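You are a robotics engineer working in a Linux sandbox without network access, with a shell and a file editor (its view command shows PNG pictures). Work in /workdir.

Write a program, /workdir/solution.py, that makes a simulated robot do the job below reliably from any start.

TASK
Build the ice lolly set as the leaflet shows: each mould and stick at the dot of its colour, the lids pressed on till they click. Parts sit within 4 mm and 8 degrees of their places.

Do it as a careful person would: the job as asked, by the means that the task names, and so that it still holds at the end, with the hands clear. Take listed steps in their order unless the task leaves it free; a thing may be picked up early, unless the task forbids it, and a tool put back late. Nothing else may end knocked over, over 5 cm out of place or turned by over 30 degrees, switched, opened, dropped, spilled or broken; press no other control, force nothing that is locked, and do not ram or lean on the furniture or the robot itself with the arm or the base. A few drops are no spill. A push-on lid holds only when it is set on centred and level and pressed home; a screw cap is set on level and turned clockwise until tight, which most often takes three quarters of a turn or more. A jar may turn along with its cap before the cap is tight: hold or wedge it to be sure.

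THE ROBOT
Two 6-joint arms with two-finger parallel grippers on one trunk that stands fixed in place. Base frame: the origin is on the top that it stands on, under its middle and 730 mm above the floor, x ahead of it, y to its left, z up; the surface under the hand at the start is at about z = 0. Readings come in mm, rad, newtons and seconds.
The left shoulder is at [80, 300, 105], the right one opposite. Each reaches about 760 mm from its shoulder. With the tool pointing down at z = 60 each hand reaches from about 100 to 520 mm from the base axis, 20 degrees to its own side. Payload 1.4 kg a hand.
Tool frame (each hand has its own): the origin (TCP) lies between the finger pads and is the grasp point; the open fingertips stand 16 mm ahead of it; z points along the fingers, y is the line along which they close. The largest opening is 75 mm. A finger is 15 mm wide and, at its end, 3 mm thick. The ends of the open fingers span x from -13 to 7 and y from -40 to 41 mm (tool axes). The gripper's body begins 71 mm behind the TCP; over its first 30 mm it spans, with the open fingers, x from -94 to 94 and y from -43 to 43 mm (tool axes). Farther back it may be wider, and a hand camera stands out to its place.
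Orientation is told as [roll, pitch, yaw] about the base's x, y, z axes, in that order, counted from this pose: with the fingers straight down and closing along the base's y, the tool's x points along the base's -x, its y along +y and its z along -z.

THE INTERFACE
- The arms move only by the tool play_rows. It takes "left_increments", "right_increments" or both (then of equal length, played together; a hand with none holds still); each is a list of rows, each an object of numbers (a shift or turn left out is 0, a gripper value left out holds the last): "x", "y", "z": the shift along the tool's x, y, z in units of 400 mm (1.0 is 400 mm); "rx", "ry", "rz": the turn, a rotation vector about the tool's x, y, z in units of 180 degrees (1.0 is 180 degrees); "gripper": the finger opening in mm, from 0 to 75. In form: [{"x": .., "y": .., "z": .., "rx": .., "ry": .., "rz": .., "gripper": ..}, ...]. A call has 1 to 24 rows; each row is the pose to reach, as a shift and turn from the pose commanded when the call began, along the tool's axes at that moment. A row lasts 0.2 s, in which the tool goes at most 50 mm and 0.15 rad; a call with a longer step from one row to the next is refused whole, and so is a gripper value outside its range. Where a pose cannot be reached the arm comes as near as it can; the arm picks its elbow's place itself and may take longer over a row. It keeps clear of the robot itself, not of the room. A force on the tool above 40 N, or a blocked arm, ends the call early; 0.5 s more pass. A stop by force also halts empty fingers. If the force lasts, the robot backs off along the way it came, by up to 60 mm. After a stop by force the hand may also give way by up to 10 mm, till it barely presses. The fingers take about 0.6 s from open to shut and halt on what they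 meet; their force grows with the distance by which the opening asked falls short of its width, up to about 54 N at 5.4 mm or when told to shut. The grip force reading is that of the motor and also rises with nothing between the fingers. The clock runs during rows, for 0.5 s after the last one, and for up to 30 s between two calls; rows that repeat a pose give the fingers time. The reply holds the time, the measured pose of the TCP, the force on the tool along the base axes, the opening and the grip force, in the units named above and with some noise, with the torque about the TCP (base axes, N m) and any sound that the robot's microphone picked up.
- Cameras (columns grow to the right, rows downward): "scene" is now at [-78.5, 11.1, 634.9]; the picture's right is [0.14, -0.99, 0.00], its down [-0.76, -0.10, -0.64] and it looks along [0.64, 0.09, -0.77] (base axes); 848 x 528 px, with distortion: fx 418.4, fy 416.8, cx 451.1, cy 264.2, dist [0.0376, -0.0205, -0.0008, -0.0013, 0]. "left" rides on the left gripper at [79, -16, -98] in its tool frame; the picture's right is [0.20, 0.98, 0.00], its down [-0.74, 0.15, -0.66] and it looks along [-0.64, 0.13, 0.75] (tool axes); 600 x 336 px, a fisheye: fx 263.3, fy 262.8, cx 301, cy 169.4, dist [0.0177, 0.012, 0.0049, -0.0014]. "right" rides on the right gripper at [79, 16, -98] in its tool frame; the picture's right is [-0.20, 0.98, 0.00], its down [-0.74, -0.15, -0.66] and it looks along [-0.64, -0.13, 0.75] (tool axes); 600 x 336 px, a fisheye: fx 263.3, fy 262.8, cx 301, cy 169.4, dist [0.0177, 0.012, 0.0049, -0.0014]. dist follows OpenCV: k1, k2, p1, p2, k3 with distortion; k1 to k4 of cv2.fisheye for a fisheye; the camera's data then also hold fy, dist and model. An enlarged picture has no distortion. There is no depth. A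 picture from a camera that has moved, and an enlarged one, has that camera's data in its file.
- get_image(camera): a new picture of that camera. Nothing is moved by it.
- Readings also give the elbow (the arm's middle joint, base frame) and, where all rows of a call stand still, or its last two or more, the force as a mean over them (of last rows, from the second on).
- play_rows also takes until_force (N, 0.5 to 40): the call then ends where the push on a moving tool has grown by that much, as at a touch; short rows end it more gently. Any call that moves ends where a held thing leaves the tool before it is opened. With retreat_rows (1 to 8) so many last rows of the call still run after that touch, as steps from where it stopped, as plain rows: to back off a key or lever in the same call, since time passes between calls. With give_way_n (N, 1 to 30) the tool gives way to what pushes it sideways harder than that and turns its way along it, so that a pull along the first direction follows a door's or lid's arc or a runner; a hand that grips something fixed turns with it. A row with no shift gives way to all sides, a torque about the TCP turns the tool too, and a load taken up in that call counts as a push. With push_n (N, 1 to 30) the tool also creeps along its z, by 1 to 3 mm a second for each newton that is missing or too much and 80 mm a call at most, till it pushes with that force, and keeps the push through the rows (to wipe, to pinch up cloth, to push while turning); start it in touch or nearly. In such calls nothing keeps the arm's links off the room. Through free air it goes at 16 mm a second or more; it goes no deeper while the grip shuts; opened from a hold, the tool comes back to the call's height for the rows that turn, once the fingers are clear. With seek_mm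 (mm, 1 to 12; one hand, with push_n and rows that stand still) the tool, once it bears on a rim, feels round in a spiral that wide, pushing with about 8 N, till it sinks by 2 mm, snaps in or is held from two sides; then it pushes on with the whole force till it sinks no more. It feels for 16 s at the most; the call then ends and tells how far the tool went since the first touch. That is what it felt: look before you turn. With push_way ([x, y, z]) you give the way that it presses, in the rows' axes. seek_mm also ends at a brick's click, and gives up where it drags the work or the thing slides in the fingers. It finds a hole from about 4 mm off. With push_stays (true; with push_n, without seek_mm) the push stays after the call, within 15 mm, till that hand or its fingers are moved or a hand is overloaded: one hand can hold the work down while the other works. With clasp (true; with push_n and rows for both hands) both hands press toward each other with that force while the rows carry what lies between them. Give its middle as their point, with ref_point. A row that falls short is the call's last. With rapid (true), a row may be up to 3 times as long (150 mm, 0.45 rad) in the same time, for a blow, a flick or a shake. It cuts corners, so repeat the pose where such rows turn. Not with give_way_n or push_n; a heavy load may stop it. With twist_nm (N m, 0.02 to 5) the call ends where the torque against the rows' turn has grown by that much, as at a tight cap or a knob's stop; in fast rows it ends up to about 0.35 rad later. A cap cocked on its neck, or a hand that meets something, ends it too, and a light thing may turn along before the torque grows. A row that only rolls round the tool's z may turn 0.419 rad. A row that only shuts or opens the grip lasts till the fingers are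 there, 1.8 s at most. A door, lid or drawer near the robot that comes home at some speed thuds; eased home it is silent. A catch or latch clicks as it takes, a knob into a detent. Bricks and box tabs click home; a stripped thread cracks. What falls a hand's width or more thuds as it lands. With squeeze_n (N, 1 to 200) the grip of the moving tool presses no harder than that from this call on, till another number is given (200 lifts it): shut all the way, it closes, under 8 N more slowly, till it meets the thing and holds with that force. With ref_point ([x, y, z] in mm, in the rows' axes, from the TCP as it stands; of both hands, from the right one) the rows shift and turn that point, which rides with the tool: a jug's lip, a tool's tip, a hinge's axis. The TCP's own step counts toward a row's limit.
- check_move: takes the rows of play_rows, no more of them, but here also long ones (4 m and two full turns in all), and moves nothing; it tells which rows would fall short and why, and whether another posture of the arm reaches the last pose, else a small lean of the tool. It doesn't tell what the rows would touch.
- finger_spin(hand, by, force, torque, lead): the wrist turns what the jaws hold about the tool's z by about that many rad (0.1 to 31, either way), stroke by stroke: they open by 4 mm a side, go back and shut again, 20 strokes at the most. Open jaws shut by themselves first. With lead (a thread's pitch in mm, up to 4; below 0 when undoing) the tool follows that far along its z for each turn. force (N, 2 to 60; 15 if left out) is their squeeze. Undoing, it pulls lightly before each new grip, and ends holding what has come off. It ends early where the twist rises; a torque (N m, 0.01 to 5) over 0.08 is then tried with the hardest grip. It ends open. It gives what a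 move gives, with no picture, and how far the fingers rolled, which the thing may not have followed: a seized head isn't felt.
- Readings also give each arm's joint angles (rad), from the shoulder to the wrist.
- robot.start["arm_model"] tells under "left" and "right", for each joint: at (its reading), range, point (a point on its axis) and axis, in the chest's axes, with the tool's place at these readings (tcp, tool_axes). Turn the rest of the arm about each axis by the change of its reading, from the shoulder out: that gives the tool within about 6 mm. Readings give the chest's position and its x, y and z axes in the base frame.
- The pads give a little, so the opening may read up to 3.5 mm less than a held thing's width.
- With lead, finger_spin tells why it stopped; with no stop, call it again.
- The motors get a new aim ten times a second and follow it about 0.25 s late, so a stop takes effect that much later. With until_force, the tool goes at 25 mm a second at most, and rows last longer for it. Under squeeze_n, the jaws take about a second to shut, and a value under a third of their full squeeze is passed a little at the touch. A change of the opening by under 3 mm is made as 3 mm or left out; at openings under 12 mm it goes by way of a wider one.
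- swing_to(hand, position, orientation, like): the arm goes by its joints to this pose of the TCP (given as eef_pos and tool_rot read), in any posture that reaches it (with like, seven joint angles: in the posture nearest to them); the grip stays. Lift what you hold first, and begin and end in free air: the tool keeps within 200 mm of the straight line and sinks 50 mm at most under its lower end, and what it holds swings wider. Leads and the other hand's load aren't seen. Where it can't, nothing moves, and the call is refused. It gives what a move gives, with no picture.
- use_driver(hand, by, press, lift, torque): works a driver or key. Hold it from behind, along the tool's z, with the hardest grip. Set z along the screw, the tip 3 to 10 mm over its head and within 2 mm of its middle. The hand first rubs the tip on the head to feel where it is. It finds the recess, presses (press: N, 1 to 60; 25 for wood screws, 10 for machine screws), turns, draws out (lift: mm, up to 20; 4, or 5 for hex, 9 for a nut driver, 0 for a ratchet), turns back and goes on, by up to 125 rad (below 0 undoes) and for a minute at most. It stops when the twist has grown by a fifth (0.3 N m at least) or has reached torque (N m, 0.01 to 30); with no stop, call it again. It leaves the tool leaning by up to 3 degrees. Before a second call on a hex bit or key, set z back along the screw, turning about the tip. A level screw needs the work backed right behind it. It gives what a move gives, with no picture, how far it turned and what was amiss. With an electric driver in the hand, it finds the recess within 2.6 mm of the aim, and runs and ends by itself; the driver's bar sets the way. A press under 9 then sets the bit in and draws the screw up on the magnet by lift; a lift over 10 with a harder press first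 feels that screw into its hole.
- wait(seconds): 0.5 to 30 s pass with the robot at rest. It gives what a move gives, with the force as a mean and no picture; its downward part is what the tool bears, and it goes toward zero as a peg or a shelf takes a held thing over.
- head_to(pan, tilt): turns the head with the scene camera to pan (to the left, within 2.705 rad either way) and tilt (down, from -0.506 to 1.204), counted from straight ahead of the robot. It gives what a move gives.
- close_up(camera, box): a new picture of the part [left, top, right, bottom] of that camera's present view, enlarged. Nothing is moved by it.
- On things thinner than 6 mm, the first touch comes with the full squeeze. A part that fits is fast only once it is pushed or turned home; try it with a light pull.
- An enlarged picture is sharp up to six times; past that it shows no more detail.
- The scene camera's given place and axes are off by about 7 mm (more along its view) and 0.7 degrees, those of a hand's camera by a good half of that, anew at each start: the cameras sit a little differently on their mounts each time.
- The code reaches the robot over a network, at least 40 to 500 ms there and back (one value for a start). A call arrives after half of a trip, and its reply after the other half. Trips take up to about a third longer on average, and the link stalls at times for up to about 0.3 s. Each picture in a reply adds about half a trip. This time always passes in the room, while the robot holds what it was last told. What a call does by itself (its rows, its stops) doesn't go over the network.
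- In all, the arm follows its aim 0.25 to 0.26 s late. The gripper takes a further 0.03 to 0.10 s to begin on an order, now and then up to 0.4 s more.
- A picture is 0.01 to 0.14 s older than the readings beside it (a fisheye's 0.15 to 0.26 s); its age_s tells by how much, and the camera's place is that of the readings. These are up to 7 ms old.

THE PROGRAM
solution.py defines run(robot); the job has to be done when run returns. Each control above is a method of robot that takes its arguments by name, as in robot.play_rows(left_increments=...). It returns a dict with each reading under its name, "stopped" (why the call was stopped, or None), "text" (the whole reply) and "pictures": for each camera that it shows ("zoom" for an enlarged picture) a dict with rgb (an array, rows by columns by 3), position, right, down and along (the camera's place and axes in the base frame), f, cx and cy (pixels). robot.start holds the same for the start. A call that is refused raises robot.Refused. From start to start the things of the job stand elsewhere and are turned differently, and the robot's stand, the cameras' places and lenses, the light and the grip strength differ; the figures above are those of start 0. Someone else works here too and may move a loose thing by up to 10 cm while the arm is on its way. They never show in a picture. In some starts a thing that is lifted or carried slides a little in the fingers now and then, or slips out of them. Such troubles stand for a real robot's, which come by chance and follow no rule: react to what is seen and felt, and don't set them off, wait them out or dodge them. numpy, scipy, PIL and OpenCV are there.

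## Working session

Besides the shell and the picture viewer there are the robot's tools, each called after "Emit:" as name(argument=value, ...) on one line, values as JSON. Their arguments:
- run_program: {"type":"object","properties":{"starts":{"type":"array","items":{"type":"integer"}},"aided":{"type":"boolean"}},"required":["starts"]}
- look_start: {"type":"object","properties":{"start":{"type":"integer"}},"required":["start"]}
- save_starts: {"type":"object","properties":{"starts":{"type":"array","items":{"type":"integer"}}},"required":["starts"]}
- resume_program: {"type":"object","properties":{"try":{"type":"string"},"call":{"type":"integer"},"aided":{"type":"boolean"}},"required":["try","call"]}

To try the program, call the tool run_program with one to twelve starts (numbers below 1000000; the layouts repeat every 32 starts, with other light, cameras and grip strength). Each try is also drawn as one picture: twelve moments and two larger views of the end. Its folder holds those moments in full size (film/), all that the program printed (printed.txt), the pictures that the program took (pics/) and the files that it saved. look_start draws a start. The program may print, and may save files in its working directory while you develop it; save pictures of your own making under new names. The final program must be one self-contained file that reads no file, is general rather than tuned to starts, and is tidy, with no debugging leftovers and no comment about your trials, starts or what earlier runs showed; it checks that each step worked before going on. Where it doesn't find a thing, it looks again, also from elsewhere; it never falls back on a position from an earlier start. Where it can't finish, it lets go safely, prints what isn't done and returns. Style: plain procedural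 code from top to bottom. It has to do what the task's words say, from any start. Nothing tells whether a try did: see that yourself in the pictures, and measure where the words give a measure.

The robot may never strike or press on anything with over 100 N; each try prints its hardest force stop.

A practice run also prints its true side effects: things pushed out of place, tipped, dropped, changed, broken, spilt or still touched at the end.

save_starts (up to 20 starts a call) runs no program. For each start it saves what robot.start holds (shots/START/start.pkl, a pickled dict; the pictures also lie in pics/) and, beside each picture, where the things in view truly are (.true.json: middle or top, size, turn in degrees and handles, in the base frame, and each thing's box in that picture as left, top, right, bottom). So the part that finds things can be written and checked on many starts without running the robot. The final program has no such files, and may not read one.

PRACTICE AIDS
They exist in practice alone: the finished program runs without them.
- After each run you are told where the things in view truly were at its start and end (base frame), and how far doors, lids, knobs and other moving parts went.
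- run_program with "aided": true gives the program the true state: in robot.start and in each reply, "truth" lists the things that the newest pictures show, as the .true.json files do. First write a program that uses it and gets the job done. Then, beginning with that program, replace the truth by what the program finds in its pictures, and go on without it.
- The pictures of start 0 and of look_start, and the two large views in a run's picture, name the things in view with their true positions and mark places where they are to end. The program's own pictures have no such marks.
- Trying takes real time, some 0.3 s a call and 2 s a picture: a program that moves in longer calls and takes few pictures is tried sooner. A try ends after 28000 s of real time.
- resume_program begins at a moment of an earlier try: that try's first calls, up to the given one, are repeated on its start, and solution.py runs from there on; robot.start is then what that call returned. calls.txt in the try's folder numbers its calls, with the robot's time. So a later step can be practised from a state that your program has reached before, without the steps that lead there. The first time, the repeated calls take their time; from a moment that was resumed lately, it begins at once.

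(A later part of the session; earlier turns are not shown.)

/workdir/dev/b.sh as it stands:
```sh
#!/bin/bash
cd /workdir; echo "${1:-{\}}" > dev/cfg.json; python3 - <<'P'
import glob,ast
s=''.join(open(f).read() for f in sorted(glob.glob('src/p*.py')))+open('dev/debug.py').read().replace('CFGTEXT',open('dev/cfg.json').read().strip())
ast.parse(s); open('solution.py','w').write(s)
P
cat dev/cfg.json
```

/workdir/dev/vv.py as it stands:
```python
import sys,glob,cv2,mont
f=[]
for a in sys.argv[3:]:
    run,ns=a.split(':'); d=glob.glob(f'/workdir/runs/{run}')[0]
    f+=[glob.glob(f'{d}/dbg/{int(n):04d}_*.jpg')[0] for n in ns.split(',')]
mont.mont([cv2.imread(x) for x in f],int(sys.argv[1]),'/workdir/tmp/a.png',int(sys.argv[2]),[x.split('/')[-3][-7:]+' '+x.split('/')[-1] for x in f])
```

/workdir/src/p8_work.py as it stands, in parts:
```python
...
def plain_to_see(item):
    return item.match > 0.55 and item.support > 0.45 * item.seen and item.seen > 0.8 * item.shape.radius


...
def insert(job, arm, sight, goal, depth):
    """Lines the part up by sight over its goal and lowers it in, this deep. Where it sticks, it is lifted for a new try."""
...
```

Emit:
run_program(starts=[175,176,177,178,179,181,182,183,184,185,186,187])

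```text
start 175: the program ran to its end; ended at 1179 s after 799 calls; force stops 0; side effects: none; picture: runs/064_start175/film.png
truly, at the start (base frame, mm): lolly stand base middle [372.0, 7.0, 13.0], turned -94.0 degrees; end frame middle [413.0, -325.0, 43.0], turned 13.0 degrees; end frame middle [476.0, -311.0, 43.0], turned 13.0 degrees; mould deck middle [362.0, -238.0, 24.0], turned 13.0 degrees; lolly mould middle [390.0, 368.0, 47.0], turned 0.0 degrees; lolly stick middle [443.0, 294.0, 58.0], turned 0.0 degrees; lolly mould middle [478.0, 432.0, 38.0], turned 95.0 degrees; lolly stick middle [337.0, 294.0, 58.0], turned 0.0 degrees; lolly mould middle [336.0, 368.0, 47.0], turned 0.0 degrees; lolly stick middle [499.0, 294.0, 58.0], turned 0.0 degrees; lolly mould middle [444.0, 368.0, 47.0], turned 0.0 degrees; lolly stick middle [391.0, 294.0, 58.0], turned 0.0 degrees; lolly mould middle [226.0, 397.0, 38.0], turned -159.0 degrees; lolly stick middle [283.0, 294.0, 58.0], turned 0.0 degrees; lolly filler middle [475.0, 50.0, 32.0], turned -141.0 degrees; drip lid middle [336.0, 216.0, 17.0], turned 0.0 degrees
truly, at the end (base frame, mm): lolly stand base middle [371.0, 6.0, 13.0], turned -94.0 degrees; end frame middle [362.0, -126.0, 46.0], turned 86.0 degrees; end frame middle [381.0, 138.0, 46.0], turned 86.0 degrees; mould deck middle [372.0, 5.0, 65.0], turned -94.0 degrees; lolly mould middle [379.0, 105.0, 50.0], turned -94.0 degrees; lolly stick middle [380.0, 105.0, 85.0], turned -93.0 degrees; lolly mould middle [377.0, 65.0, 50.0], turned 86.0 degrees; lolly stick middle [377.0, 65.0, 85.0], turned -94.0 degrees; lolly mould middle [374.0, 26.0, 50.0], turned -94.0 degrees; lolly stick middle [374.0, 26.0,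 85.0], turned -94.0 degrees; lolly mould middle [371.0, -14.0, 50.0], turned -94.0 degrees; lolly stick middle [371.0, -15.0, 85.0], turned -94.0 degrees; lolly mould middle [368.0, -54.0, 50.0], turned 86.0 degrees; lolly stick middle [368.0, -54.0, 85.0], turned -93.0 degrees; lolly filler middle [365.0, -97.0, 66.0], turned -134.0 degrees; drip lid middle [371.0, -14.0, 89.0], turned -94.0 degrees
The set is built.
seated 19 calls 799 real 1005

start 176: the program ran to its end; ended at 928 s after 884 calls; force stops 0; side effects: none; picture: runs/064_start176/film.png
truly, at the start (base frame, mm): lolly stand base middle [330.0, 50.0, 13.0], turned -90.0 degrees; end frame middle [370.0, -266.0, 43.0], turned 0.0 degrees; end frame middle [435.0, -266.0, 43.0], turned 0.0 degrees; mould deck middle [340.0, -170.0, 24.0], turned 0.0 degrees; lolly mould middle [309.0, 390.0, 47.0], turned -63.0 degrees; lolly stick middle [393.0, 344.0, 58.0], turned 0.0 degrees; lolly mould middle [529.0, 495.0, 11.0], turned 4.0 degrees; lolly stick middle [287.0, 344.0, 58.0], turned 0.0 degrees; lolly mould middle [309.0, 497.0, 11.0], turned -94.0 degrees; lolly stick middle [449.0, 344.0, 58.0], turned 0.0 degrees; lolly mould middle [394.0, 418.0, 47.0], turned 0.0 degrees; lolly stick middle [341.0, 344.0, 58.0], turned 0.0 degrees; lolly mould middle [232.0, 418.0, 47.0], turned 0.0 degrees; lolly stick middle [233.0, 344.0, 58.0], turned 0.0 degrees; lolly filler middle [355.0, -350.0, 32.0], turned -81.0 degrees; drip lid middle [286.0, 266.0, 17.0], turned 0.0 degrees
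truly, at the end (base frame, mm): lolly stand base middle [330.0, 50.0, 13.0], turned -90.0 degrees; end frame middle [330.0, 182.0, 46.0], turned 90.0 degrees; end frame middle [330.0, -82.0, 46.0], turned 90.0 degrees; mould deck middle [331.0, 49.0, 65.0], turned -90.0 degrees; lolly mould middle [331.0, 149.0, 50.0], turned -90.0 degrees; lolly stick middle [331.0, 149.0, 85.0], turned -90.0 degrees; lolly mould middle [331.0, 109.0, 50.0], turned -90.0 degrees; lolly stick middle [331.0, 109.0, 85.0], turned -89.0 degrees; lolly mould middle [331.0, 69.0, 50.0], turned -90.0 degrees; lolly stick middle [331.0, 70.0, 85.0], turned -90.0 degrees; lolly mould middle [331.0, 29.0, 50.0], turned -90.0 degrees; lolly stick middle [330.0, 29.0, 85.0], turned -90.0 degrees; lolly mould middle [331.0, -11.0, 50.0], turned -90.0 degrees; lolly stick middle [331.0, -11.0, 85.0], turned -89.0 degrees; lolly filler middle [331.0, -54.0, 66.0], turned 11.0 degrees; drip lid middle [331.0, -11.0, 89.0], turned -90.0 degrees
The set is built.
seated 19 calls 884 real 964

start 177: the program ran to its end; ended at 957 s after 817 calls; force stops 0; side effects: none; picture: runs/064_start177/film.png
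truly, at the start (base frame, mm): lolly stand base middle [382.0, 9.0, 13.0], turned -93.0 degrees; end frame middle [409.0, -317.0, 43.0], turned 5.0 degrees; end frame middle [474.0, -312.0, 43.0], turned 5.0 degrees; mould deck middle [371.0, -224.0, 24.0], turned 5.0 degrees; lolly mould middle [390.0, 368.0, 47.0], turned 0.0 degrees; lolly stick middle [443.0, 294.0, 58.0], turned 0.0 degrees; lolly mould middle [589.0, 383.0, 11.0], turned 35.0 degrees; lolly stick middle [337.0, 294.0, 58.0], turned 0.0 degrees; lolly mould middle [336.0, 368.0, 47.0], turned 0.0 degrees; lolly stick middle [499.0, 294.0, 58.0], turned 0.0 degrees; lolly mould middle [440.0, 431.0, 38.0], turned -156.0 degrees; lolly stick middle [391.0, 294.0, 58.0], turned 0.0 degrees; lolly mould middle [282.0, 434.0, 38.0], turned 69.0 degrees; lolly stick middle [283.0, 294.0, 58.0], turned 0.0 degrees; lolly filler middle [308.0, -293.0, 41.0], turned -85.0 degrees; drip lid middle [336.0, 216.0, 17.0], turned 0.0 degrees
truly, at the end (base frame, mm): lolly stand base middle [382.0, 8.0, 13.0], turned -93.0 degrees; end frame middle [387.0, 140.0, 46.0], turned 87.0 degrees; end frame middle [376.0, -124.0, 46.0], turned 87.0 degrees; mould deck middle [381.0, 8.0, 65.0], turned -92.0 degrees; lolly mould middle [385.0, 108.0, 50.0], turned -93.0 degrees; lolly stick middle [385.0, 108.0, 85.0], turned -92.0 degrees; lolly mould middle [383.0, 68.0, 50.0], turned -93.0 degrees; lolly stick middle [383.0, 68.0, 85.0], turned -92.0 degrees; lolly mould middle [382.0, 28.0, 50.0], turned -93.0 degrees; lolly stick middle [381.0, 29.0, 85.0], turned -92.0 degrees; lolly mould middle [380.0, -12.0, 50.0], turned 87.0 degrees; lolly stick middle [380.0, -12.0, 85.0], turned -93.0 degrees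; lolly mould middle [378.0, -51.0, 50.0], turned -92.0 degrees; lolly stick middle [378.0, -52.0, 85.0], turned -92.0 degrees; lolly filler middle [377.0, -93.0, 66.0], turned 99.0 degrees; drip lid middle [380.0, -12.0, 89.0], turned -93.0 degrees
The set is built.
seated 19 calls 817 real 924

start 178: the program ran to its end; ended at 914 s after 817 calls; force stops 0; side effects: none; picture: runs/064_start178/film.png
truly, at the start (base frame, mm): lolly stand base middle [389.0, -7.0, 13.0], turned -88.0 degrees; end frame middle [387.0, -358.0, 43.0], turned -9.0 degrees; end frame middle [452.0, -368.0, 43.0], turned -9.0 degrees; mould deck middle [372.0, -258.0, 24.0], turned -9.0 degrees; lolly mould middle [374.0, 441.0, 38.0], turned 93.0 degrees; lolly stick middle [443.0, 294.0, 58.0], turned 0.0 degrees; lolly stick middle [337.0, 294.0, 58.0], turned 0.0 degrees; lolly mould middle [336.0, 368.0, 47.0], turned 0.0 degrees; lolly stick middle [499.0, 294.0, 58.0], turned 0.0 degrees; lolly mould middle [459.0, 441.0, 11.0], turned -98.0 degrees; lolly stick middle [391.0, 294.0, 58.0], turned 0.0 degrees; lolly mould middle [229.0, 377.0, 38.0], turned 65.0 degrees; lolly stick middle [283.0, 294.0, 58.0], turned 0.0 degrees; lolly filler middle [493.0, -349.0, 41.0], turned -102.0 degrees; drip lid middle [336.0, 216.0, 17.0], turned 0.0 degrees; drip lid middle [390.0, 216.0, 17.0], turned 0.0 degrees
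truly, at the end (base frame, mm): lolly stand base middle [389.0, -7.0, 13.0], turned -88.0 degrees; end frame middle [384.0, 125.0, 46.0], turned 92.0 degrees; end frame middle [394.0, -139.0, 46.0], turned 92.0 degrees; mould deck middle [389.0, -8.0, 65.0], turned -88.0 degrees; lolly mould middle [385.0, 92.0, 50.0], turned -88.0 degrees; lolly stick middle [386.0, 92.0, 85.0], turned -87.0 degrees; lolly mould middle [387.0, 52.0, 50.0], turned 92.0 degrees; lolly stick middle [387.0, 52.0, 85.0], turned -88.0 degrees; lolly mould middle [388.0, 12.0, 50.0], turned -88.0 degrees; lolly stick middle [387.0, 12.0, 85.0], turned -87.0 degrees; lolly mould middle [389.0, -28.0, 50.0], turned 92.0 degrees; lolly stick middle [389.0, -28.0, 85.0], turned -88.0 degrees; lolly mould middle [391.0, -67.0, 50.0], turned -88.0 degrees; lolly stick middle [391.0, -68.0, 85.0], turned -88.0 degrees; lolly filler middle [392.0, -110.0, 66.0], turned -29.0 degrees; drip lid middle [389.0, -28.0, 89.0], turned -88.0 degrees
The set is built.
seated 19 calls 817 real 930

start 179: the program ran to its end; ended at 954 s after 804 calls; force stops 0; side effects: none; picture: runs/064_start179/film.png
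truly, at the start (base frame, mm): lolly stand base middle [416.0, 10.0, 13.0], turned -86.0 degrees; end frame middle [420.0, -316.0, 43.0], turned 0.0 degrees; end frame middle [485.0, -316.0, 43.0], turned 0.0 degrees; mould deck middle [390.0, -220.0, 24.0], turned 0.0 degrees; lolly mould middle [382.0, 434.0, 38.0], turned -101.0 degrees; lolly stick middle [445.0, 294.0, 58.0], turned 0.0 degrees; lolly mould middle [524.0, 396.0, 47.0], turned 59.0 degrees; lolly stick middle [337.0, 294.0, 58.0], turned 0.0 degrees; lolly mould middle [365.0, 384.0, 47.0], turned -18.0 degrees; lolly stick middle [497.0, 294.0, 58.0], turned 0.0 degrees; lolly mould middle [444.0, 368.0, 47.0], turned 0.0 degrees; lolly stick middle [391.0, 294.0, 58.0], turned 0.0 degrees; lolly mould middle [218.0, 436.0, 38.0], turned -8.0 degrees; lolly stick middle [282.0, 294.0, 58.0], turned 0.0 degrees; lolly filler middle [291.0, -404.0, 32.0], turned -162.0 degrees; drip lid middle [336.0, 216.0, 17.0], turned 0.0 degrees
truly, at the end (base frame, mm): lolly stand base middle [416.0, 10.0, 13.0], turned -86.0 degrees; end frame middle [406.0, 141.0, 46.0], turned 94.0 degrees; end frame middle [425.0, -122.0, 46.0], turned 94.0 degrees; mould deck middle [415.0, 10.0, 65.0], turned -86.0 degrees; lolly mould middle [408.0, 110.0, 50.0], turned 94.0 degrees; lolly stick middle [408.0, 110.0, 85.0], turned -85.0 degrees; lolly mould middle [411.0, 70.0, 50.0], turned 94.0 degrees; lolly stick middle [412.0, 70.0, 85.0], turned -86.0 degrees; lolly mould middle [414.0, 30.0, 50.0], turned -86.0 degrees; lolly stick middle [414.0, 30.0, 85.0], turned -86.0 degrees; lolly mould middle [417.0, -10.0, 50.0], turned -86.0 degrees; lolly stick middle [417.0, -10.0, 85.0], turned -86.0 degrees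; lolly mould middle [419.0, -50.0, 50.0], turned -86.0 degrees; lolly stick middle [419.0, -50.0, 85.0], turned -86.0 degrees; lolly filler middle [422.0, -92.0, 66.0], turned 11.0 degrees; drip lid middle [417.0, -10.0, 89.0], turned -87.0 degrees
Trying again: the white lid does not show in the fingers
The set is built.
seated 19 calls 804 real 960

start 181: the program ran to its end; ended at 1080 s after 756 calls; force stops 0; side effects: none; picture: runs/064_start181/film.png
truly, at the start (base frame, mm): lolly stand base middle [381.0, 44.0, 13.0], turned -88.0 degrees; end frame middle [405.0, -292.0, 43.0], turned 6.0 degrees; end frame middle [469.0, -285.0, 43.0], turned 6.0 degrees; mould deck middle [365.0, -199.0, 24.0], turned 6.0 degrees; lolly mould middle [392.0, 483.0, 38.0], turned -17.0 degrees; lolly stick middle [443.0, 344.0, 58.0], turned 0.0 degrees; lolly mould middle [584.0, 427.0, 11.0], turned 163.0 degrees; lolly stick middle [337.0, 344.0, 58.0], turned 0.0 degrees; lolly mould middle [326.0, 486.0, 38.0], turned 145.0 degrees; lolly stick middle [499.0, 344.0, 58.0], turned 0.0 degrees; lolly mould middle [444.0, 418.0, 47.0], turned 0.0 degrees; lolly stick middle [391.0, 344.0, 58.0], turned 0.0 degrees; lolly mould middle [257.0, 440.0, 47.0], turned -14.0 degrees; lolly stick middle [283.0, 344.0, 58.0], turned 0.0 degrees; lolly filler middle [493.0, 9.0, 32.0], turned -143.0 degrees; drip lid middle [336.0, 266.0, 17.0], turned 0.0 degrees
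truly, at the end (base frame, mm): lolly stand base middle [381.0, 44.0, 13.0], turned -88.0 degrees; end frame middle [376.0, 176.0, 46.0], turned 92.0 degrees; end frame middle [385.0, -88.0, 46.0], turned 92.0 degrees; mould deck middle [380.0, 44.0, 65.0], turned -88.0 degrees; lolly mould middle [377.0, 144.0, 50.0], turned 92.0 degrees; lolly stick middle [377.0, 144.0, 85.0], turned -88.0 degrees; lolly mould middle [378.0, 104.0, 50.0], turned 92.0 degrees; lolly stick middle [378.0, 104.0, 85.0], turned -88.0 degrees; lolly mould middle [380.0, 64.0, 50.0], turned 92.0 degrees; lolly stick middle [380.0, 64.0, 85.0], turned -87.0 degrees; lolly mould middle [381.0, 24.0, 50.0], turned -88.0 degrees; lolly stick middle [381.0, 24.0, 85.0], turned -87.0 degrees; lolly mould middle [383.0, -16.0, 50.0], turned -88.0 degrees; lolly stick middle [383.0, -16.0, 85.0], turned -87.0 degrees; lolly filler middle [384.0, -57.0, 66.0], turned -151.0 degrees; drip lid middle [381.0, 24.0, 89.0], turned -88.0 degrees
The set is built.
seated 19 calls 756 real 960

start 182: the program ran to its end; ended at 1203 s after 783 calls; force stops 0; side effects: none; picture: runs/064_start182/film.png
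truly, at the start (base frame, mm): lolly stand base middle [324.0, 38.0, 13.0], turned -93.0 degrees; end frame middle [370.0, -266.0, 43.0], turned 0.0 degrees; end frame middle [435.0, -266.0, 43.0], turned 0.0 degrees; mould deck middle [340.0, -170.0, 24.0], turned 0.0 degrees; lolly mould middle [328.0, 503.0, 38.0], turned -70.0 degrees; lolly stick middle [396.0, 354.0, 58.0], turned 2.0 degrees; lolly mould middle [525.0, 448.0, 38.0], turned 67.0 degrees; lolly stick middle [289.0, 351.0, 58.0], turned 2.0 degrees; lolly mould middle [287.0, 425.0, 47.0], turned 2.0 degrees; lolly stick middle [451.0, 356.0, 58.0], turned 2.0 degrees; lolly mould middle [405.0, 481.0, 38.0], turned 121.0 degrees; lolly stick middle [343.0, 353.0, 58.0], turned 2.0 degrees; lolly mould middle [247.0, 514.0, 38.0], turned 48.0 degrees; lolly stick middle [235.0, 350.0, 58.0], turned 2.0 degrees; lolly filler middle [357.0, -371.0, 32.0], turned -102.0 degrees; drip lid middle [291.0, 273.0, 17.0], turned 2.0 degrees
truly, at the end (base frame, mm): lolly stand base middle [324.0, 38.0, 13.0], turned -93.0 degrees; end frame middle [330.0, 170.0, 46.0], turned 87.0 degrees; end frame middle [318.0, -94.0, 46.0], turned 87.0 degrees; mould deck middle [324.0, 37.0, 65.0], turned -93.0 degrees; lolly mould middle [328.0, 137.0, 50.0], turned 87.0 degrees; lolly stick middle [328.0, 138.0, 85.0], turned -92.0 degrees; lolly mould middle [327.0, 97.0, 50.0], turned 87.0 degrees; lolly stick middle [328.0, 97.0, 85.0], turned -92.0 degrees; lolly mould middle [325.0, 57.0, 50.0], turned -93.0 degrees; lolly stick middle [325.0, 57.0, 85.0], turned -92.0 degrees; lolly mould middle [323.0, 17.0, 50.0], turned 87.0 degrees; lolly stick middle [324.0, 17.0, 85.0], turned -92.0 degrees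; lolly mould middle [322.0, -22.0, 50.0], turned -93.0 degrees; lolly stick middle [322.0, -23.0, 85.0], turned -92.0 degrees; lolly filler middle [320.0, -65.0, 66.0], turned -36.0 degrees; drip lid middle [322.0, -22.0, 89.0], turned -93.0 degrees
Trying again: the purple stick does not show over its holder
Trying again: the purple stick does not show over its holder
The set is built.
seated 19 calls 783 real 1031

start 183: the program ran to its end; ended at 853 s after 807 calls; force stops 0; side effects: none; picture: runs/064_start183/film.png
truly, at the start (base frame, mm): lolly stand base middle [405.0, -13.0, 13.0], turned -89.0 degrees; end frame middle [420.0, -316.0, 43.0], turned 0.0 degrees; end frame middle [485.0, -316.0, 43.0], turned 0.0 degrees; mould deck middle [390.0, -220.0, 24.0], turned 0.0 degrees; lolly mould middle [395.0, 427.0, 38.0], turned -32.0 degrees; lolly stick middle [444.0, 294.0, 58.0], turned 0.0 degrees; lolly mould middle [565.0, 359.0, 11.0], turned -155.0 degrees; lolly stick middle [335.0, 294.0, 58.0], turned 0.0 degrees; lolly mould middle [332.0, 438.0, 38.0], turned 73.0 degrees; lolly stick middle [498.0, 294.0, 58.0], turned 0.0 degrees; lolly mould middle [462.0, 440.0, 38.0], turned -160.0 degrees; lolly stick middle [390.0, 294.0, 58.0], turned 0.0 degrees; lolly mould middle [190.0, 381.0, 38.0], turned -102.0 degrees; lolly stick middle [282.0, 294.0, 58.0], turned 0.0 degrees; lolly filler middle [291.0, -392.0, 32.0], turned -46.0 degrees; drip lid middle [339.0, 190.0, 17.0], turned -14.0 degrees
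truly, at the end (base frame, mm): lolly stand base middle [405.0, -13.0, 13.0], turned -89.0 degrees; end frame middle [403.0, 119.0, 46.0], turned 91.0 degrees; end frame middle [407.0, -145.0, 46.0], turned 91.0 degrees; mould deck middle [404.0, -14.0, 65.0], turned -89.0 degrees; lolly mould middle [403.0, 86.0, 50.0], turned -89.0 degrees; lolly stick middle [402.0, 86.0, 85.0], turned -89.0 degrees; lolly mould middle [404.0, 46.0, 50.0], turned 91.0 degrees; lolly stick middle [404.0, 46.0, 85.0], turned -89.0 degrees; lolly mould middle [404.0, 6.0, 50.0], turned -89.0 degrees; lolly stick middle [403.0, 6.0, 85.0], turned -88.0 degrees; lolly mould middle [404.0, -34.0, 50.0], turned 91.0 degrees; lolly stick middle [404.0, -34.0, 85.0], turned -89.0 degrees; lolly mould middle [406.0, -74.0, 50.0], turned 91.0 degrees; lolly stick middle [405.0, -73.0, 85.0], turned -89.0 degrees; lolly filler middle [406.0, -116.0, 66.0], turned 125.0 degrees; drip lid middle [404.0, -34.0, 89.0], turned -90.0 degrees
The set is built.
seated 19 calls 807 real 879

start 184: the program ran to its end; ended at 1119 s after 810 calls; force stops 0; side effects: none; picture: runs/064_start184/film.png
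truly, at the start (base frame, mm): lolly stand base middle [373.0, 10.0, 13.0], turned -91.0 degrees; end frame middle [385.0, -340.0, 43.0], turned -3.0 degrees; end frame middle [450.0, -343.0, 43.0], turned -3.0 degrees; mould deck middle [361.0, -242.0, 24.0], turned -3.0 degrees; lolly mould middle [390.0, 368.0, 47.0], turned 0.0 degrees; lolly stick middle [443.0, 294.0, 58.0], turned 0.0 degrees; lolly mould middle [498.0, 368.0, 47.0], turned 0.0 degrees; lolly stick middle [337.0, 294.0, 58.0], turned 0.0 degrees; lolly mould middle [336.0, 368.0, 47.0], turned 0.0 degrees; lolly stick middle [499.0, 294.0, 58.0], turned 0.0 degrees; lolly mould middle [444.0, 368.0, 47.0], turned 0.0 degrees; lolly stick middle [391.0, 294.0, 58.0], turned 0.0 degrees; lolly mould middle [233.0, 371.0, 38.0], turned 8.0 degrees; lolly stick middle [283.0, 294.0, 58.0], turned 0.0 degrees; lolly filler middle [481.0, -122.0, 32.0], turned -15.0 degrees; drip lid middle [322.0, 249.0, 17.0], turned -84.0 degrees
truly, at the end (base frame, mm): lolly stand base middle [373.0, 10.0, 13.0], turned -91.0 degrees; end frame middle [376.0, 142.0, 46.0], turned 89.0 degrees; end frame middle [371.0, -122.0, 46.0], turned 89.0 degrees; mould deck middle [374.0, 9.0, 65.0], turned -91.0 degrees; lolly mould middle [377.0, 109.0, 50.0], turned -91.0 degrees; lolly stick middle [377.0, 109.0, 85.0], turned -89.0 degrees; lolly mould middle [376.0, 69.0, 50.0], turned -91.0 degrees; lolly stick middle [376.0, 69.0, 85.0], turned -90.0 degrees; lolly mould middle [375.0, 29.0, 50.0], turned -91.0 degrees; lolly stick middle [375.0, 28.0, 85.0], turned -90.0 degrees; lolly mould middle [374.0, -11.0, 50.0], turned -91.0 degrees; lolly stick middle [374.0, -11.0, 85.0], turned -91.0 degrees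; lolly mould middle [373.0, -51.0, 50.0], turned -91.0 degrees; lolly stick middle [374.0, -52.0, 85.0], turned -90.0 degrees; lolly filler middle [371.0, -93.0, 66.0], turned 73.0 degrees; drip lid middle [375.0, 29.0, 89.0], turned -91.0 degrees
Trying again: the white lid is not where it was
The set is built.
seated 19 calls 810 real 973

start 185: the program ran to its end; ended at 1329 s after 941 calls; force stops 0; side effects: none; picture: runs/064_start185/film.png
truly, at the start (base frame, mm): lolly stand base middle [409.0, 3.0, 13.0], turned -109.0 degrees; end frame middle [405.0, -312.0, 43.0], turned 2.0 degrees; end frame middle [470.0, -309.0, 43.0], turned 2.0 degrees; mould deck middle [371.0, -217.0, 24.0], turned 2.0 degrees; lolly mould middle [369.0, 441.0, 38.0], turned 109.0 degrees; lolly stick middle [443.0, 294.0, 58.0], turned 0.0 degrees; lolly mould middle [552.0, 319.0, 38.0], turned -69.0 degrees; lolly stick middle [337.0, 294.0, 58.0], turned 0.0 degrees; lolly mould middle [336.0, 368.0, 47.0], turned 0.0 degrees; lolly stick middle [499.0, 294.0, 58.0], turned 0.0 degrees; lolly mould middle [444.0, 368.0, 47.0], turned 0.0 degrees; lolly stick middle [391.0, 294.0, 58.0], turned 0.0 degrees; lolly mould middle [241.0, 429.0, 38.0], turned -111.0 degrees; lolly stick middle [283.0, 294.0, 58.0], turned 0.0 degrees; lolly filler middle [581.0, -353.0, 32.0], turned 124.0 degrees; drip lid middle [336.0, 216.0, 17.0], turned 0.0 degrees
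truly, at the end (base frame, mm): lolly stand base middle [409.0, 3.0, 13.0], turned -109.0 degrees; end frame middle [453.0, 128.0, 46.0], turned 71.0 degrees; end frame middle [365.0, -121.0, 46.0], turned 71.0 degrees; mould deck middle [409.0, 2.0, 65.0], turned -109.0 degrees; lolly mould middle [443.0, 97.0, 50.0], turned 71.0 degrees; lolly stick middle [443.0, 97.0, 85.0], turned 70.0 degrees; lolly mould middle [429.0, 59.0, 50.0], turned -109.0 degrees; lolly stick middle [430.0, 59.0, 85.0], turned 71.0 degrees; lolly mould middle [416.0, 21.0, 50.0], turned -109.0 degrees; lolly stick middle [416.0, 20.0, 85.0], turned 71.0 degrees; lolly mould middle [403.0, -17.0, 50.0], turned -109.0 degrees; lolly stick middle [403.0, -17.0, 85.0], turned 71.0 degrees; lolly mould middle [389.0, -55.0, 50.0], turned 71.0 degrees; lolly stick middle [388.0, -54.0, 85.0], turned -109.0 degrees; lolly filler middle [375.0, -94.0, 66.0], turned -165.0 degrees; drip lid middle [403.0, -17.0, 89.0], turned 70.0 degrees
Trying again: the white lid is not where it was
The set is built.
seated 19 calls 941 real 1328

start 186: the program ran to its end; ended at 921 s after 768 calls; force stops 0; side effects: none; picture: runs/064_start186/film.png
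truly, at the start (base frame, mm): lolly stand base middle [374.0, -13.0, 13.0], turned -92.0 degrees; end frame middle [416.0, -346.0, 43.0], turned 8.0 degrees; end frame middle [480.0, -337.0, 43.0], turned 8.0 degrees; mould deck middle [372.0, -256.0, 24.0], turned 8.0 degrees; lolly mould middle [405.0, 420.0, 38.0], turned -11.0 degrees; lolly stick middle [443.0, 294.0, 58.0], turned 0.0 degrees; lolly mould middle [547.0, 371.0, 38.0], turned -32.0 degrees; lolly stick middle [337.0, 294.0, 58.0], turned 0.0 degrees; lolly mould middle [311.0, 365.0, 47.0], turned 172.0 degrees; lolly stick middle [499.0, 294.0, 58.0], turned 0.0 degrees; lolly mould middle [464.0, 460.0, 38.0], turned -32.0 degrees; lolly stick middle [391.0, 294.0, 58.0], turned 0.0 degrees; lolly mould middle [239.0, 377.0, 38.0], turned -24.0 degrees; lolly stick middle [283.0, 294.0, 58.0], turned 0.0 degrees; lolly filler middle [469.0, -65.0, 32.0], turned 128.0 degrees; drip lid middle [336.0, 226.0, 17.0], turned 3.0 degrees
truly, at the end (base frame, mm): lolly stand base middle [374.0, -13.0, 13.0], turned -92.0 degrees; end frame middle [379.0, 118.0, 46.0], turned 88.0 degrees; end frame middle [368.0, -145.0, 46.0], turned 88.0 degrees; mould deck middle [373.0, -14.0, 65.0], turned -92.0 degrees; lolly mould middle [378.0, 86.0, 50.0], turned -92.0 degrees; lolly stick middle [378.0, 85.0, 85.0], turned -92.0 degrees; lolly mould middle [376.0, 45.0, 50.0], turned -92.0 degrees; lolly stick middle [376.0, 45.0, 85.0], turned -92.0 degrees; lolly mould middle [374.0, 5.0, 50.0], turned 88.0 degrees; lolly stick middle [374.0, 5.0, 85.0], turned -93.0 degrees; lolly mould middle [372.0, -34.0, 50.0], turned -92.0 degrees; lolly stick middle [373.0, -34.0, 85.0], turned -92.0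 degrees; lolly mould middle [371.0, -74.0, 50.0], turned -92.0 degrees; lolly stick middle [371.0, -74.0, 85.0], turned -93.0 degrees; lolly filler middle [369.0, -116.0, 66.0], turned 116.0 degrees; drip lid middle [378.0, 86.0, 89.0], turned 88.0 degrees
The set is built.
seated 19 calls 768 real 885

start 187: the program ran to its end; ended at 969 s after 873 calls; force stops 0; side effects: none; picture: runs/064_start187/film.png
truly, at the start (base frame, mm): lolly stand base middle [408.0, -6.0, 13.0], turned -81.0 degrees; end frame middle [420.0, -316.0, 43.0], turned 0.0 degrees; end frame middle [485.0, -316.0, 43.0], turned 0.0 degrees; mould deck middle [390.0, -220.0, 24.0], turned 0.0 degrees; lolly mould middle [390.0, 368.0, 47.0], turned 0.0 degrees; lolly stick middle [443.0, 294.0, 58.0], turned 0.0 degrees; lolly mould middle [576.0, 372.0, 38.0], turned -56.0 degrees; lolly stick middle [337.0, 294.0, 58.0], turned 0.0 degrees; lolly mould middle [333.0, 445.0, 11.0], turned -35.0 degrees; lolly stick middle [499.0, 294.0, 58.0], turned 0.0 degrees; lolly mould middle [444.0, 368.0, 47.0], turned 0.0 degrees; lolly stick middle [391.0, 294.0, 58.0], turned 0.0 degrees; lolly mould middle [271.0, 473.0, 38.0], turned -32.0 degrees; lolly stick middle [283.0, 294.0, 58.0], turned 0.0 degrees; lolly filler middle [292.0, -381.0, 32.0], turned -162.0 degrees; drip lid middle [336.0, 204.0, 17.0], turned -146.0 degrees
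truly, at the end (base frame, mm): lolly stand base middle [408.0, -6.0, 13.0], turned -81.0 degrees; end frame middle [429.0, -136.0, 46.0], turned 99.0 degrees; end frame middle [388.0, 125.0, 46.0], turned 99.0 degrees; mould deck middle [407.0, -6.0, 65.0], turned -81.0 degrees; lolly mould middle [392.0, 93.0, 50.0], turned -81.0 degrees; lolly stick middle [391.0, 93.0, 85.0], turned -81.0 degrees; lolly mould middle [398.0, 53.0, 50.0], turned -81.0 degrees; lolly stick middle [398.0, 53.0, 85.0], turned -81.0 degrees; lolly mould middle [404.0, 14.0, 50.0], turned 99.0 degrees; lolly stick middle [404.0, 14.0, 85.0], turned -81.0 degrees; lolly mould middle [410.0, -25.0, 50.0], turned -81.0 degrees; lolly stick middle [410.0, -25.0, 85.0], turned -81.0 degrees; lolly mould middle [417.0, -65.0, 50.0], turned 99.0 degrees; lolly stick middle [416.0, -65.0, 85.0], turned -82.0 degrees; lolly filler middle [423.0, -106.0, 66.0], turned 20.0 degrees; drip lid middle [392.0, 93.0, 89.0], turned -81.0 degrees
Trying again: the white lid is not where it was
The set is built.
seated 19 calls 873 real 988
```

```bash
cd /workdir; grep -B14 -A8 "PRINT Trying" runs/064_start179/log.txt | grep -v route | cut -c1-200; echo; grep -B16 -A22 "PRINT Trying" runs/064_start182/log.txt | grep -v route | cut -c1-200
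```

```text
[435 534s 497r]     settle (3, 2) x 1 z 64.9 left [ 0.4 -1.3 -0.3] 0.1deg F [-0.2  0.5  1.4]
[437 534s 499r]   look come_to hand [ 2.2 -1.5  0.8 -0.  -0.1  0. ] | [-0.3 -0.   0.1 -0.   0.  -0.1] | lid 0.97/393
[438 536s 499r]     settle (1.5, 3) x 1 z 52.0 left [-0.  -0.5 -0.2] 0.2deg F [-0.2  0.4  1.3]
[439 537s 500r]     settle (1.1, 4) x 1 z 28.0 left [ 0.3  0.4 -0.9] 0.2deg F [-0.1 -0.4  1.2]
[440 539s 500r]     fingers 0 45 -> 46.9 50.0
[443 541s 503r]   look see_held hand [ 1.2  0.2  1.2 -0.  -0.   0.1] | [ 3.8 -1.1 -4.7 -0.1  1.7  0.3] | lid 0.81/305
[446 546s 507r]   stand [-0.  0.  0.  0.  0.  0.] 0.40
[448 546s 510r]   look aim hand [-3.  -0.5  0.1  0.4 -1.4  0.1] | [-1.8  1.   1.3  0.1 -3.1 -0.2] [-0.2  0.7  0.  -0.  -0.   0.5] | lid 0.58/182 base 0.65/895 deck 0.98/1043 mould 0.72/62 mould 0.85/2
[449 549s 511r]     settle (2, 2) x 1 z 117.9 left [-1.2 -0.5  0.2] 0.2deg F [-1.7  0.8 -1.6]
[450 550s 512r]     settle (1.2, 3) x 1 z 108.9 left [-0.8  0.1 -0.6] 0.1deg F [ 3.3 -2.3  1.6]
[452 550s 515r]   look aim hand [-1.   1.  -0.4 -0.  -0.2  0.2] | [ 0.1  0.1 -0.5 -0.  -1.2 -0. ] [ 0.1 -0.1  0.   0.  -0.   0. ] | lid 0.31/171 base 0.63/854 deck 0.96/984 mould 0.57/49 mould 0.69/13
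[454 550s 518r]   look see_held hand [-1.8 -0.4 -1.7  0.1  0.1 -0. ] | [-0.2  0.2  0.9 -0.7 -2.3 -0.5] | lid 0.54/213
[454 550s 519r] FAILED white lid [408.5  20.9  97.8] yaw -86.4 tilt 2.5 m 0.61/174 off [ 0.6 -3.6  9.3]
[454 550s 519r] PRINT Trying again: the white lid does not show in the fingers
[458 557s 524r]   look see_held hand [-1.   0.7  0.2 -0.  -0.1 -0. ] | [-1.6  0.7  2.7 -0.2  4.1 -0.3] | lid 0.57/179
[461 560s 530r]   stand [ 0.1 -2.7  0.   0.   0.  -0.1] 0.28
[464 562s 534r]   stand [0.  0.1 0.  0.  0.  0. ] 0.27
[466 562s 537r]   look aim hand [-1.8 -0.2 -0.7  0.4 -0.3 -0. ] | [-0.3  0.2  0.9 -0.1  2.7 -0.2] [-0.1  0.5  0.   0.  -0.   0.1] | lid 0.57/170 base 0.40/858 deck 0.98/1102 mould 0.82/63 mould 0.83/2
[468 562s 541r]   look see_held hand [-0.9 -1.3 -0.8  0.  -0.  -0. ] | [-0.3  0.2  0.4 -0.3 -0.  -0.3] | lid 0.71/170
[469 568s 545r]     settle (2, 2) x 1 z 119.4 left [ 1.   1.  -0.4] 0.4deg F [-1.4 -0.4 -0.2]

[553 875s 748r]     settle (1.2, 2) x 1 z 142.0 left [-0.   0.1 -1. ] 0.1deg F [ 3.4 -1.   1.3]
[554 876s 749r]     settle (1.2, 2) x 1 z 129.0 left [ 0.1 -0.2  0.7] 0.2deg F [ 2.4 -1.9  1.2]
[556 879s 751r]     settle (1.2, 2) x 2 z 122.0 left [-1.2  1.4 -1.1] 0.4deg F [-0.6  0.7 -0.4]
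[557 880s 752r]     fingers 33.0 -> 33.0 0.1
[560 882s 755r]   look place hand [-0.2  0.4  0.4 -0.  -0.1 -0. ] | [-0.3 -0.4 -0.3 -0.   0.5  0.7] | stick 0.80/169 lid 0.91/345
[560 882s 755r] PLACED yellow stick [327.   23.5  84.7] yaw -91.9 tilt 0.5 m 0.80/169 off [ 1.7 -0.8 -0.3]
[562 882s 760r] PLAN purple stick [240.3 357.6  58. ] yaw 1.3 tilt 0.0 m 0.98/152 x None left cost 2.0 skew 0 tilt 11 ['24 [-2.7  0.  84.2] [ 0.2  0.  -1. ]'] 
[564 895s 763r]     settle (3, 2) x 1 z 130.2 left [ 0.9 -0.8  0.2] 0.2deg F [2.1 1.8 2.7]
[566 895s 765r]   look come_to hand [-0.4 -0.8 -1.2 -0.3 -0.6 -0. ] | [ 0.8 -0.2  0.2  0.2  0.4 -0. ] | stick 0.83/249
[567 897s 766r]     settle (1.5, 3) x 1 z 117.4 left [-0.3  0.  -0.5] 0.3deg F [0.6 2.  2.5]
[568 899s 767r]     settle (1.1, 4) x 1 z 93.4 left [-0.   0.3  0.9] 0.4deg F [ 1.2 -0.5  1.2]
[569 901s 768r]     fingers 0 45 -> 22.4 41.0
[572 903s 771r]   look see_held hand [ 0.4 -0.2  0.4  0.1  0.3  0. ] | [ 0.   0.6  0.2  0.2  0.1 -0.1] | stick 0.96/248
[575 910s 779r]   look aim_at_holder hand [-1.7 -0.4 -1.3 -0.4 -0.9  0. ] | [-0.7  0.1  0.7 -0.2 -0.5 -0.4] [-0.3 -0.3  0.   0.  -0.   0. ] | stick 0.70/278 stick tray 0.90/1467 stick 0.70/95 stick 0.
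[575 910s 779r] PRINT Trying again: the purple stick does not show over its holder
[578 913s 782r]   look see_held hand [2.  0.1 0.6 0.2 0.3 0. ] | [ 0.6 -0.  -0.5  0.2  0.7  0.4] | stick 0.93/244
[581 917s 788r]   look aim_at_holder hand [-1.9 -0.1 -1.7 -0.4 -0.8  0.1] | [-1.2  0.3  1.1 -0.5 -0.6 -0.6] [0. 0. 0. 0. 0. 0.] | stick 0.69/278 stick tray 0.90/1471 stick 0.59/108 stick 0.42/244 stic
[581 917s 788r] PRINT Trying again: the purple stick does not show over its holder
[584 920s 792r]   look see_held hand [2.  0.2 0.6 0.2 0.3 0. ] | [ 1.2 -0.2 -1.1  0.4  0.6  0.6] | stick 0.92/242
[587 924s 797r]   look aim_at_holder hand [-2.1 -0.3 -1.6 -0.5 -0.8  0.1] | [-0.9  0.1  0.8 -0.2 -0.5 -0.3] [-0. -0.  0.  0.  0.  0.] | stick 0.76/275 stick tray 0.90/1484 stick 0.61/105 stick 0.40/24
[588 927s 798r]     settle (2, 2) x 1 z 142.1 left [-1.7 -0.1 -1.4] 0.5deg F [-1.1  0.5  1.7]
[589 928s 799r]     settle (1.2, 3) x 1 z 133.1 left [-0.5 -0.5 -1. ] 0.2deg F [0.2 1.4 2.8]
[591 928s 802r]   look aim_at_holder hand [ 0.1 -0.  -0.9 -0.  -0.1 -0. ] | [-0.3  0.3  0.2 -0.1  0.  -0.3] [-0.1  0.   0.   0.  -0.   0. ] | stick 0.77/268 stick tray 0.90/1433 stick 0.68/79 stick 0.
[592 931s 803r]     settle (0.9, 7) x 1 z 130.3 left [ 0.   0.3 -0.8] 0.1deg F [ 1.6 -0.2  1.2]
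[593 932s 804r]     settle (1.2, 2) x 1 z 122.8 left [-0.9  0.3 -0.4] 0.1deg F [2.1 0.1 1.5]
[595 935s 806r]     settle (1.2, 2) x 2 z 112.8 left [-1.5 -0.1  0.8] 0.2deg F [-1.1 -0.3 -2.5]
[597 937s 807r]     settle (1.2, 2) x 2 z 99.8 left [-1.3 -0.2  0.2] 0.3deg F [-1.  -0.4 -1.1]
[599 940s 809r]     settle (1.2, 2) x 2 z 91.8 left [-1.8 -0.4 -1. ] 0.3deg F [-1.9 -1.3 -0.7]
[600 941s 810r]     fingers 33.0 -> 32.3 0.1
[603 943s 812r]   look leave hand [ 1.3 -0.4  1.   0.   0.1 -0.1] | [ 1.6 -0.2 -0.1  0.1  1.4 -0.2] | stick 0.90/276
[605 943s 815r] PLAN purple stick [348.2 360.   58. ] yaw 1.3 tilt 0.0 m 0.90/276 x 60 left cost 1.4 skew 0 tilt 31 ['24 [-5.7  0.  86.7] [ 0.5  0.  -0.9]'] 
[607 951s 817r]     settle (3, 2) x 1 z 132.7 left [1.8 0.2 0.4] 0.7deg F [ 2.  -0.4  0.6]
[609 951s 819r]   look come_to hand [ 0.6 -0.4 -1.4 -0.4 -0.4  0. ] | [ 1.1 -0.6  0.2  0.3  0.3 -0.1] | stick 0.82/282
[610 954s 820r]     settle (1.5, 3) x 1 z 120.0 left [ 1.3  0.2 -0.3] 0.2deg F [-2.4  0.3  0.8]
[611 955s 821r]     settle (1.1, 4) x 1 z 96.0 left [ 0.3  0.2 -0.5] 0.1deg F [-2.9 -0.6 -1. ]
[612 957s 822r]     fingers 0 45 -> 23.1 41.0
[615 960s 826r]   look see_held hand [-0.3  1.7  0.2 -0.1  0.   0. ] | [-2.5  1.2  5.7  0.1  1.4 -0.5] | stick 0.87/325
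```

```bash
cd /workdir; python3 dev/vv.py 2 900 064_start179:443,448,452,466 064_start182:575,587; python3 dev/f4.py 064 | tail -12 | cut -c1-150
```

```text
60 1
ok first high [-2.3 -0.4  0.2  0.7  1.1  1.6  1.9  2.   2.2] [1.3, 1.3, 1.5, 1.6, 1.6, 1.7, 1.9, 1.9, 2.0, 2.2]
ok at {1: 0, 2: 60, 3: 0, 4: 0}
064_start176 451 left 48 8 [5.4] [-0.5  0.7 -0.2] [-0.9  0.6  1.   1.4 -0.1 -0.7] [ 0.3 -0.8  0.1]
48 56 1
28 4 0
15 0 0
```

View /workdir/tmp/a.png

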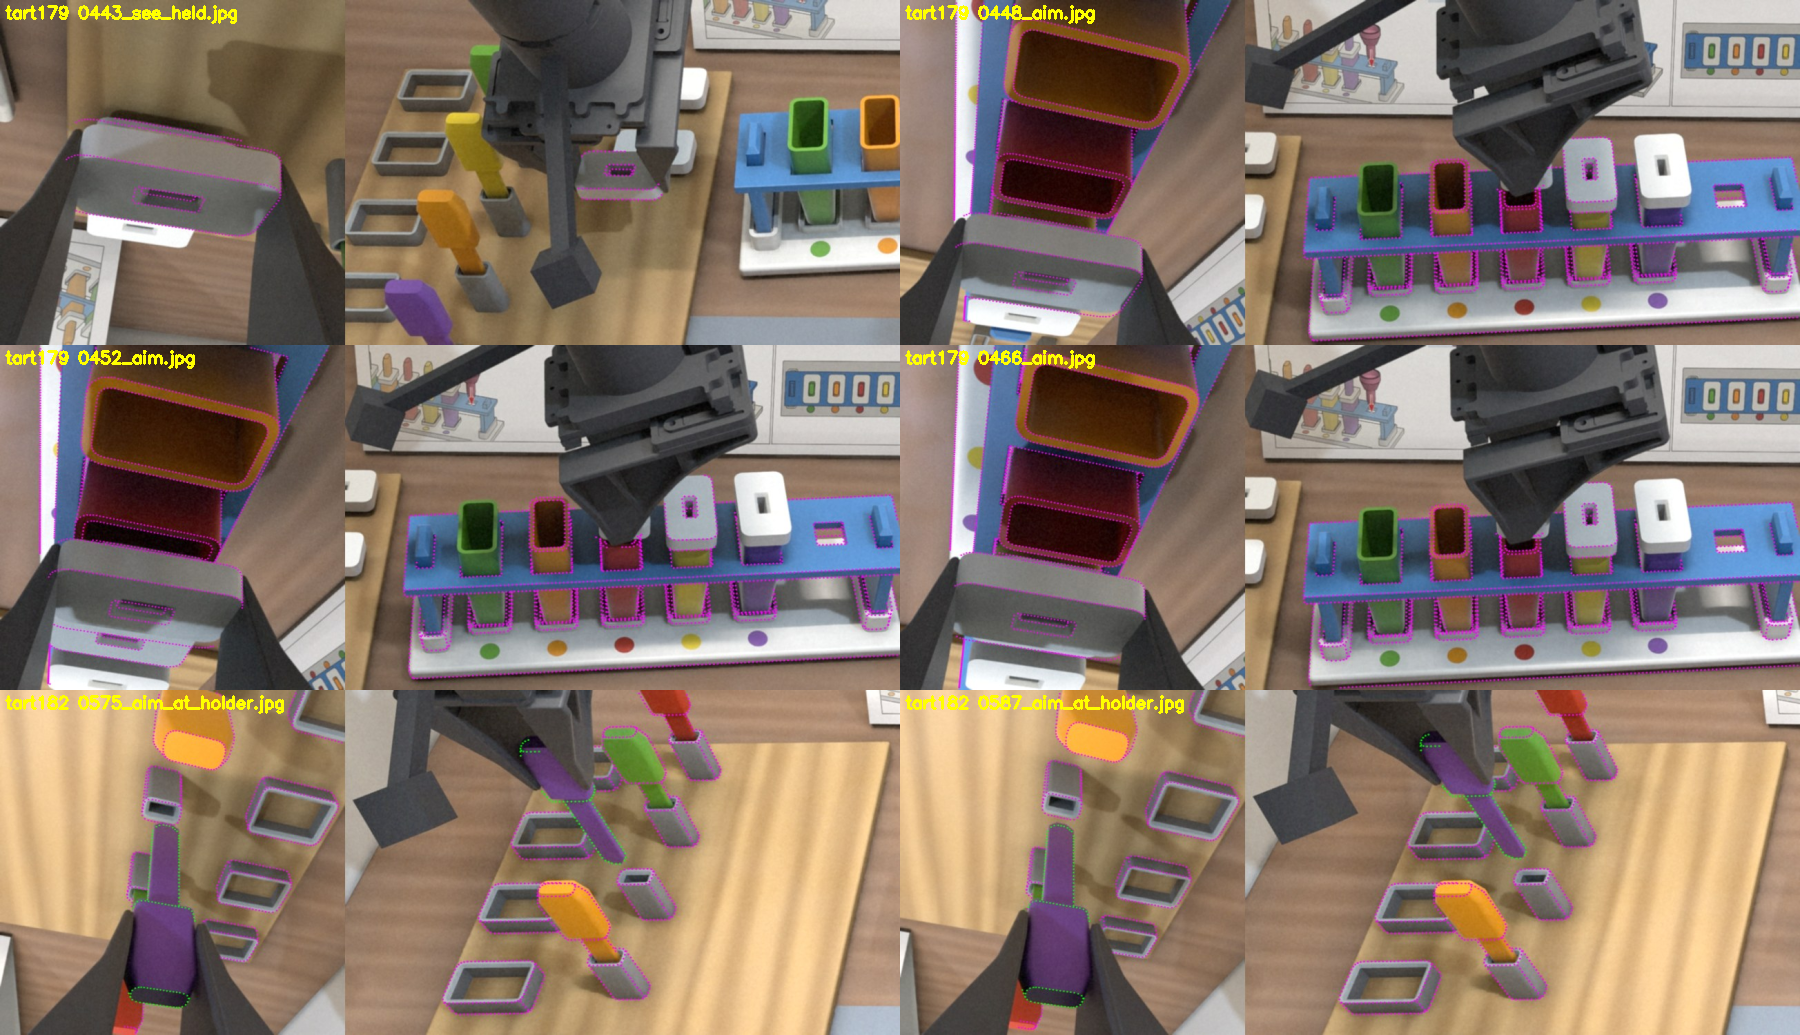

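```bash
cd /workdir; python3 - <<'E'
import sys; sys.path.insert(0,'dev'); from rep import rep
rep('p8',"""    if not plain_to_see(item) or tray.match < 0.5:""","""    if item.match < 0.55 or tray.match < 0.5:""")
E
dev/b.sh '{"keep":1}'; rm -rf runs/0[0-3]*/dbg runs/0[0-3]*/pics runs/04[0-7]*/dbg; df -h /workdir | tail -1
```

```text
{"keep":1}
/dev/vda        252G   34G   48G  42% /
```

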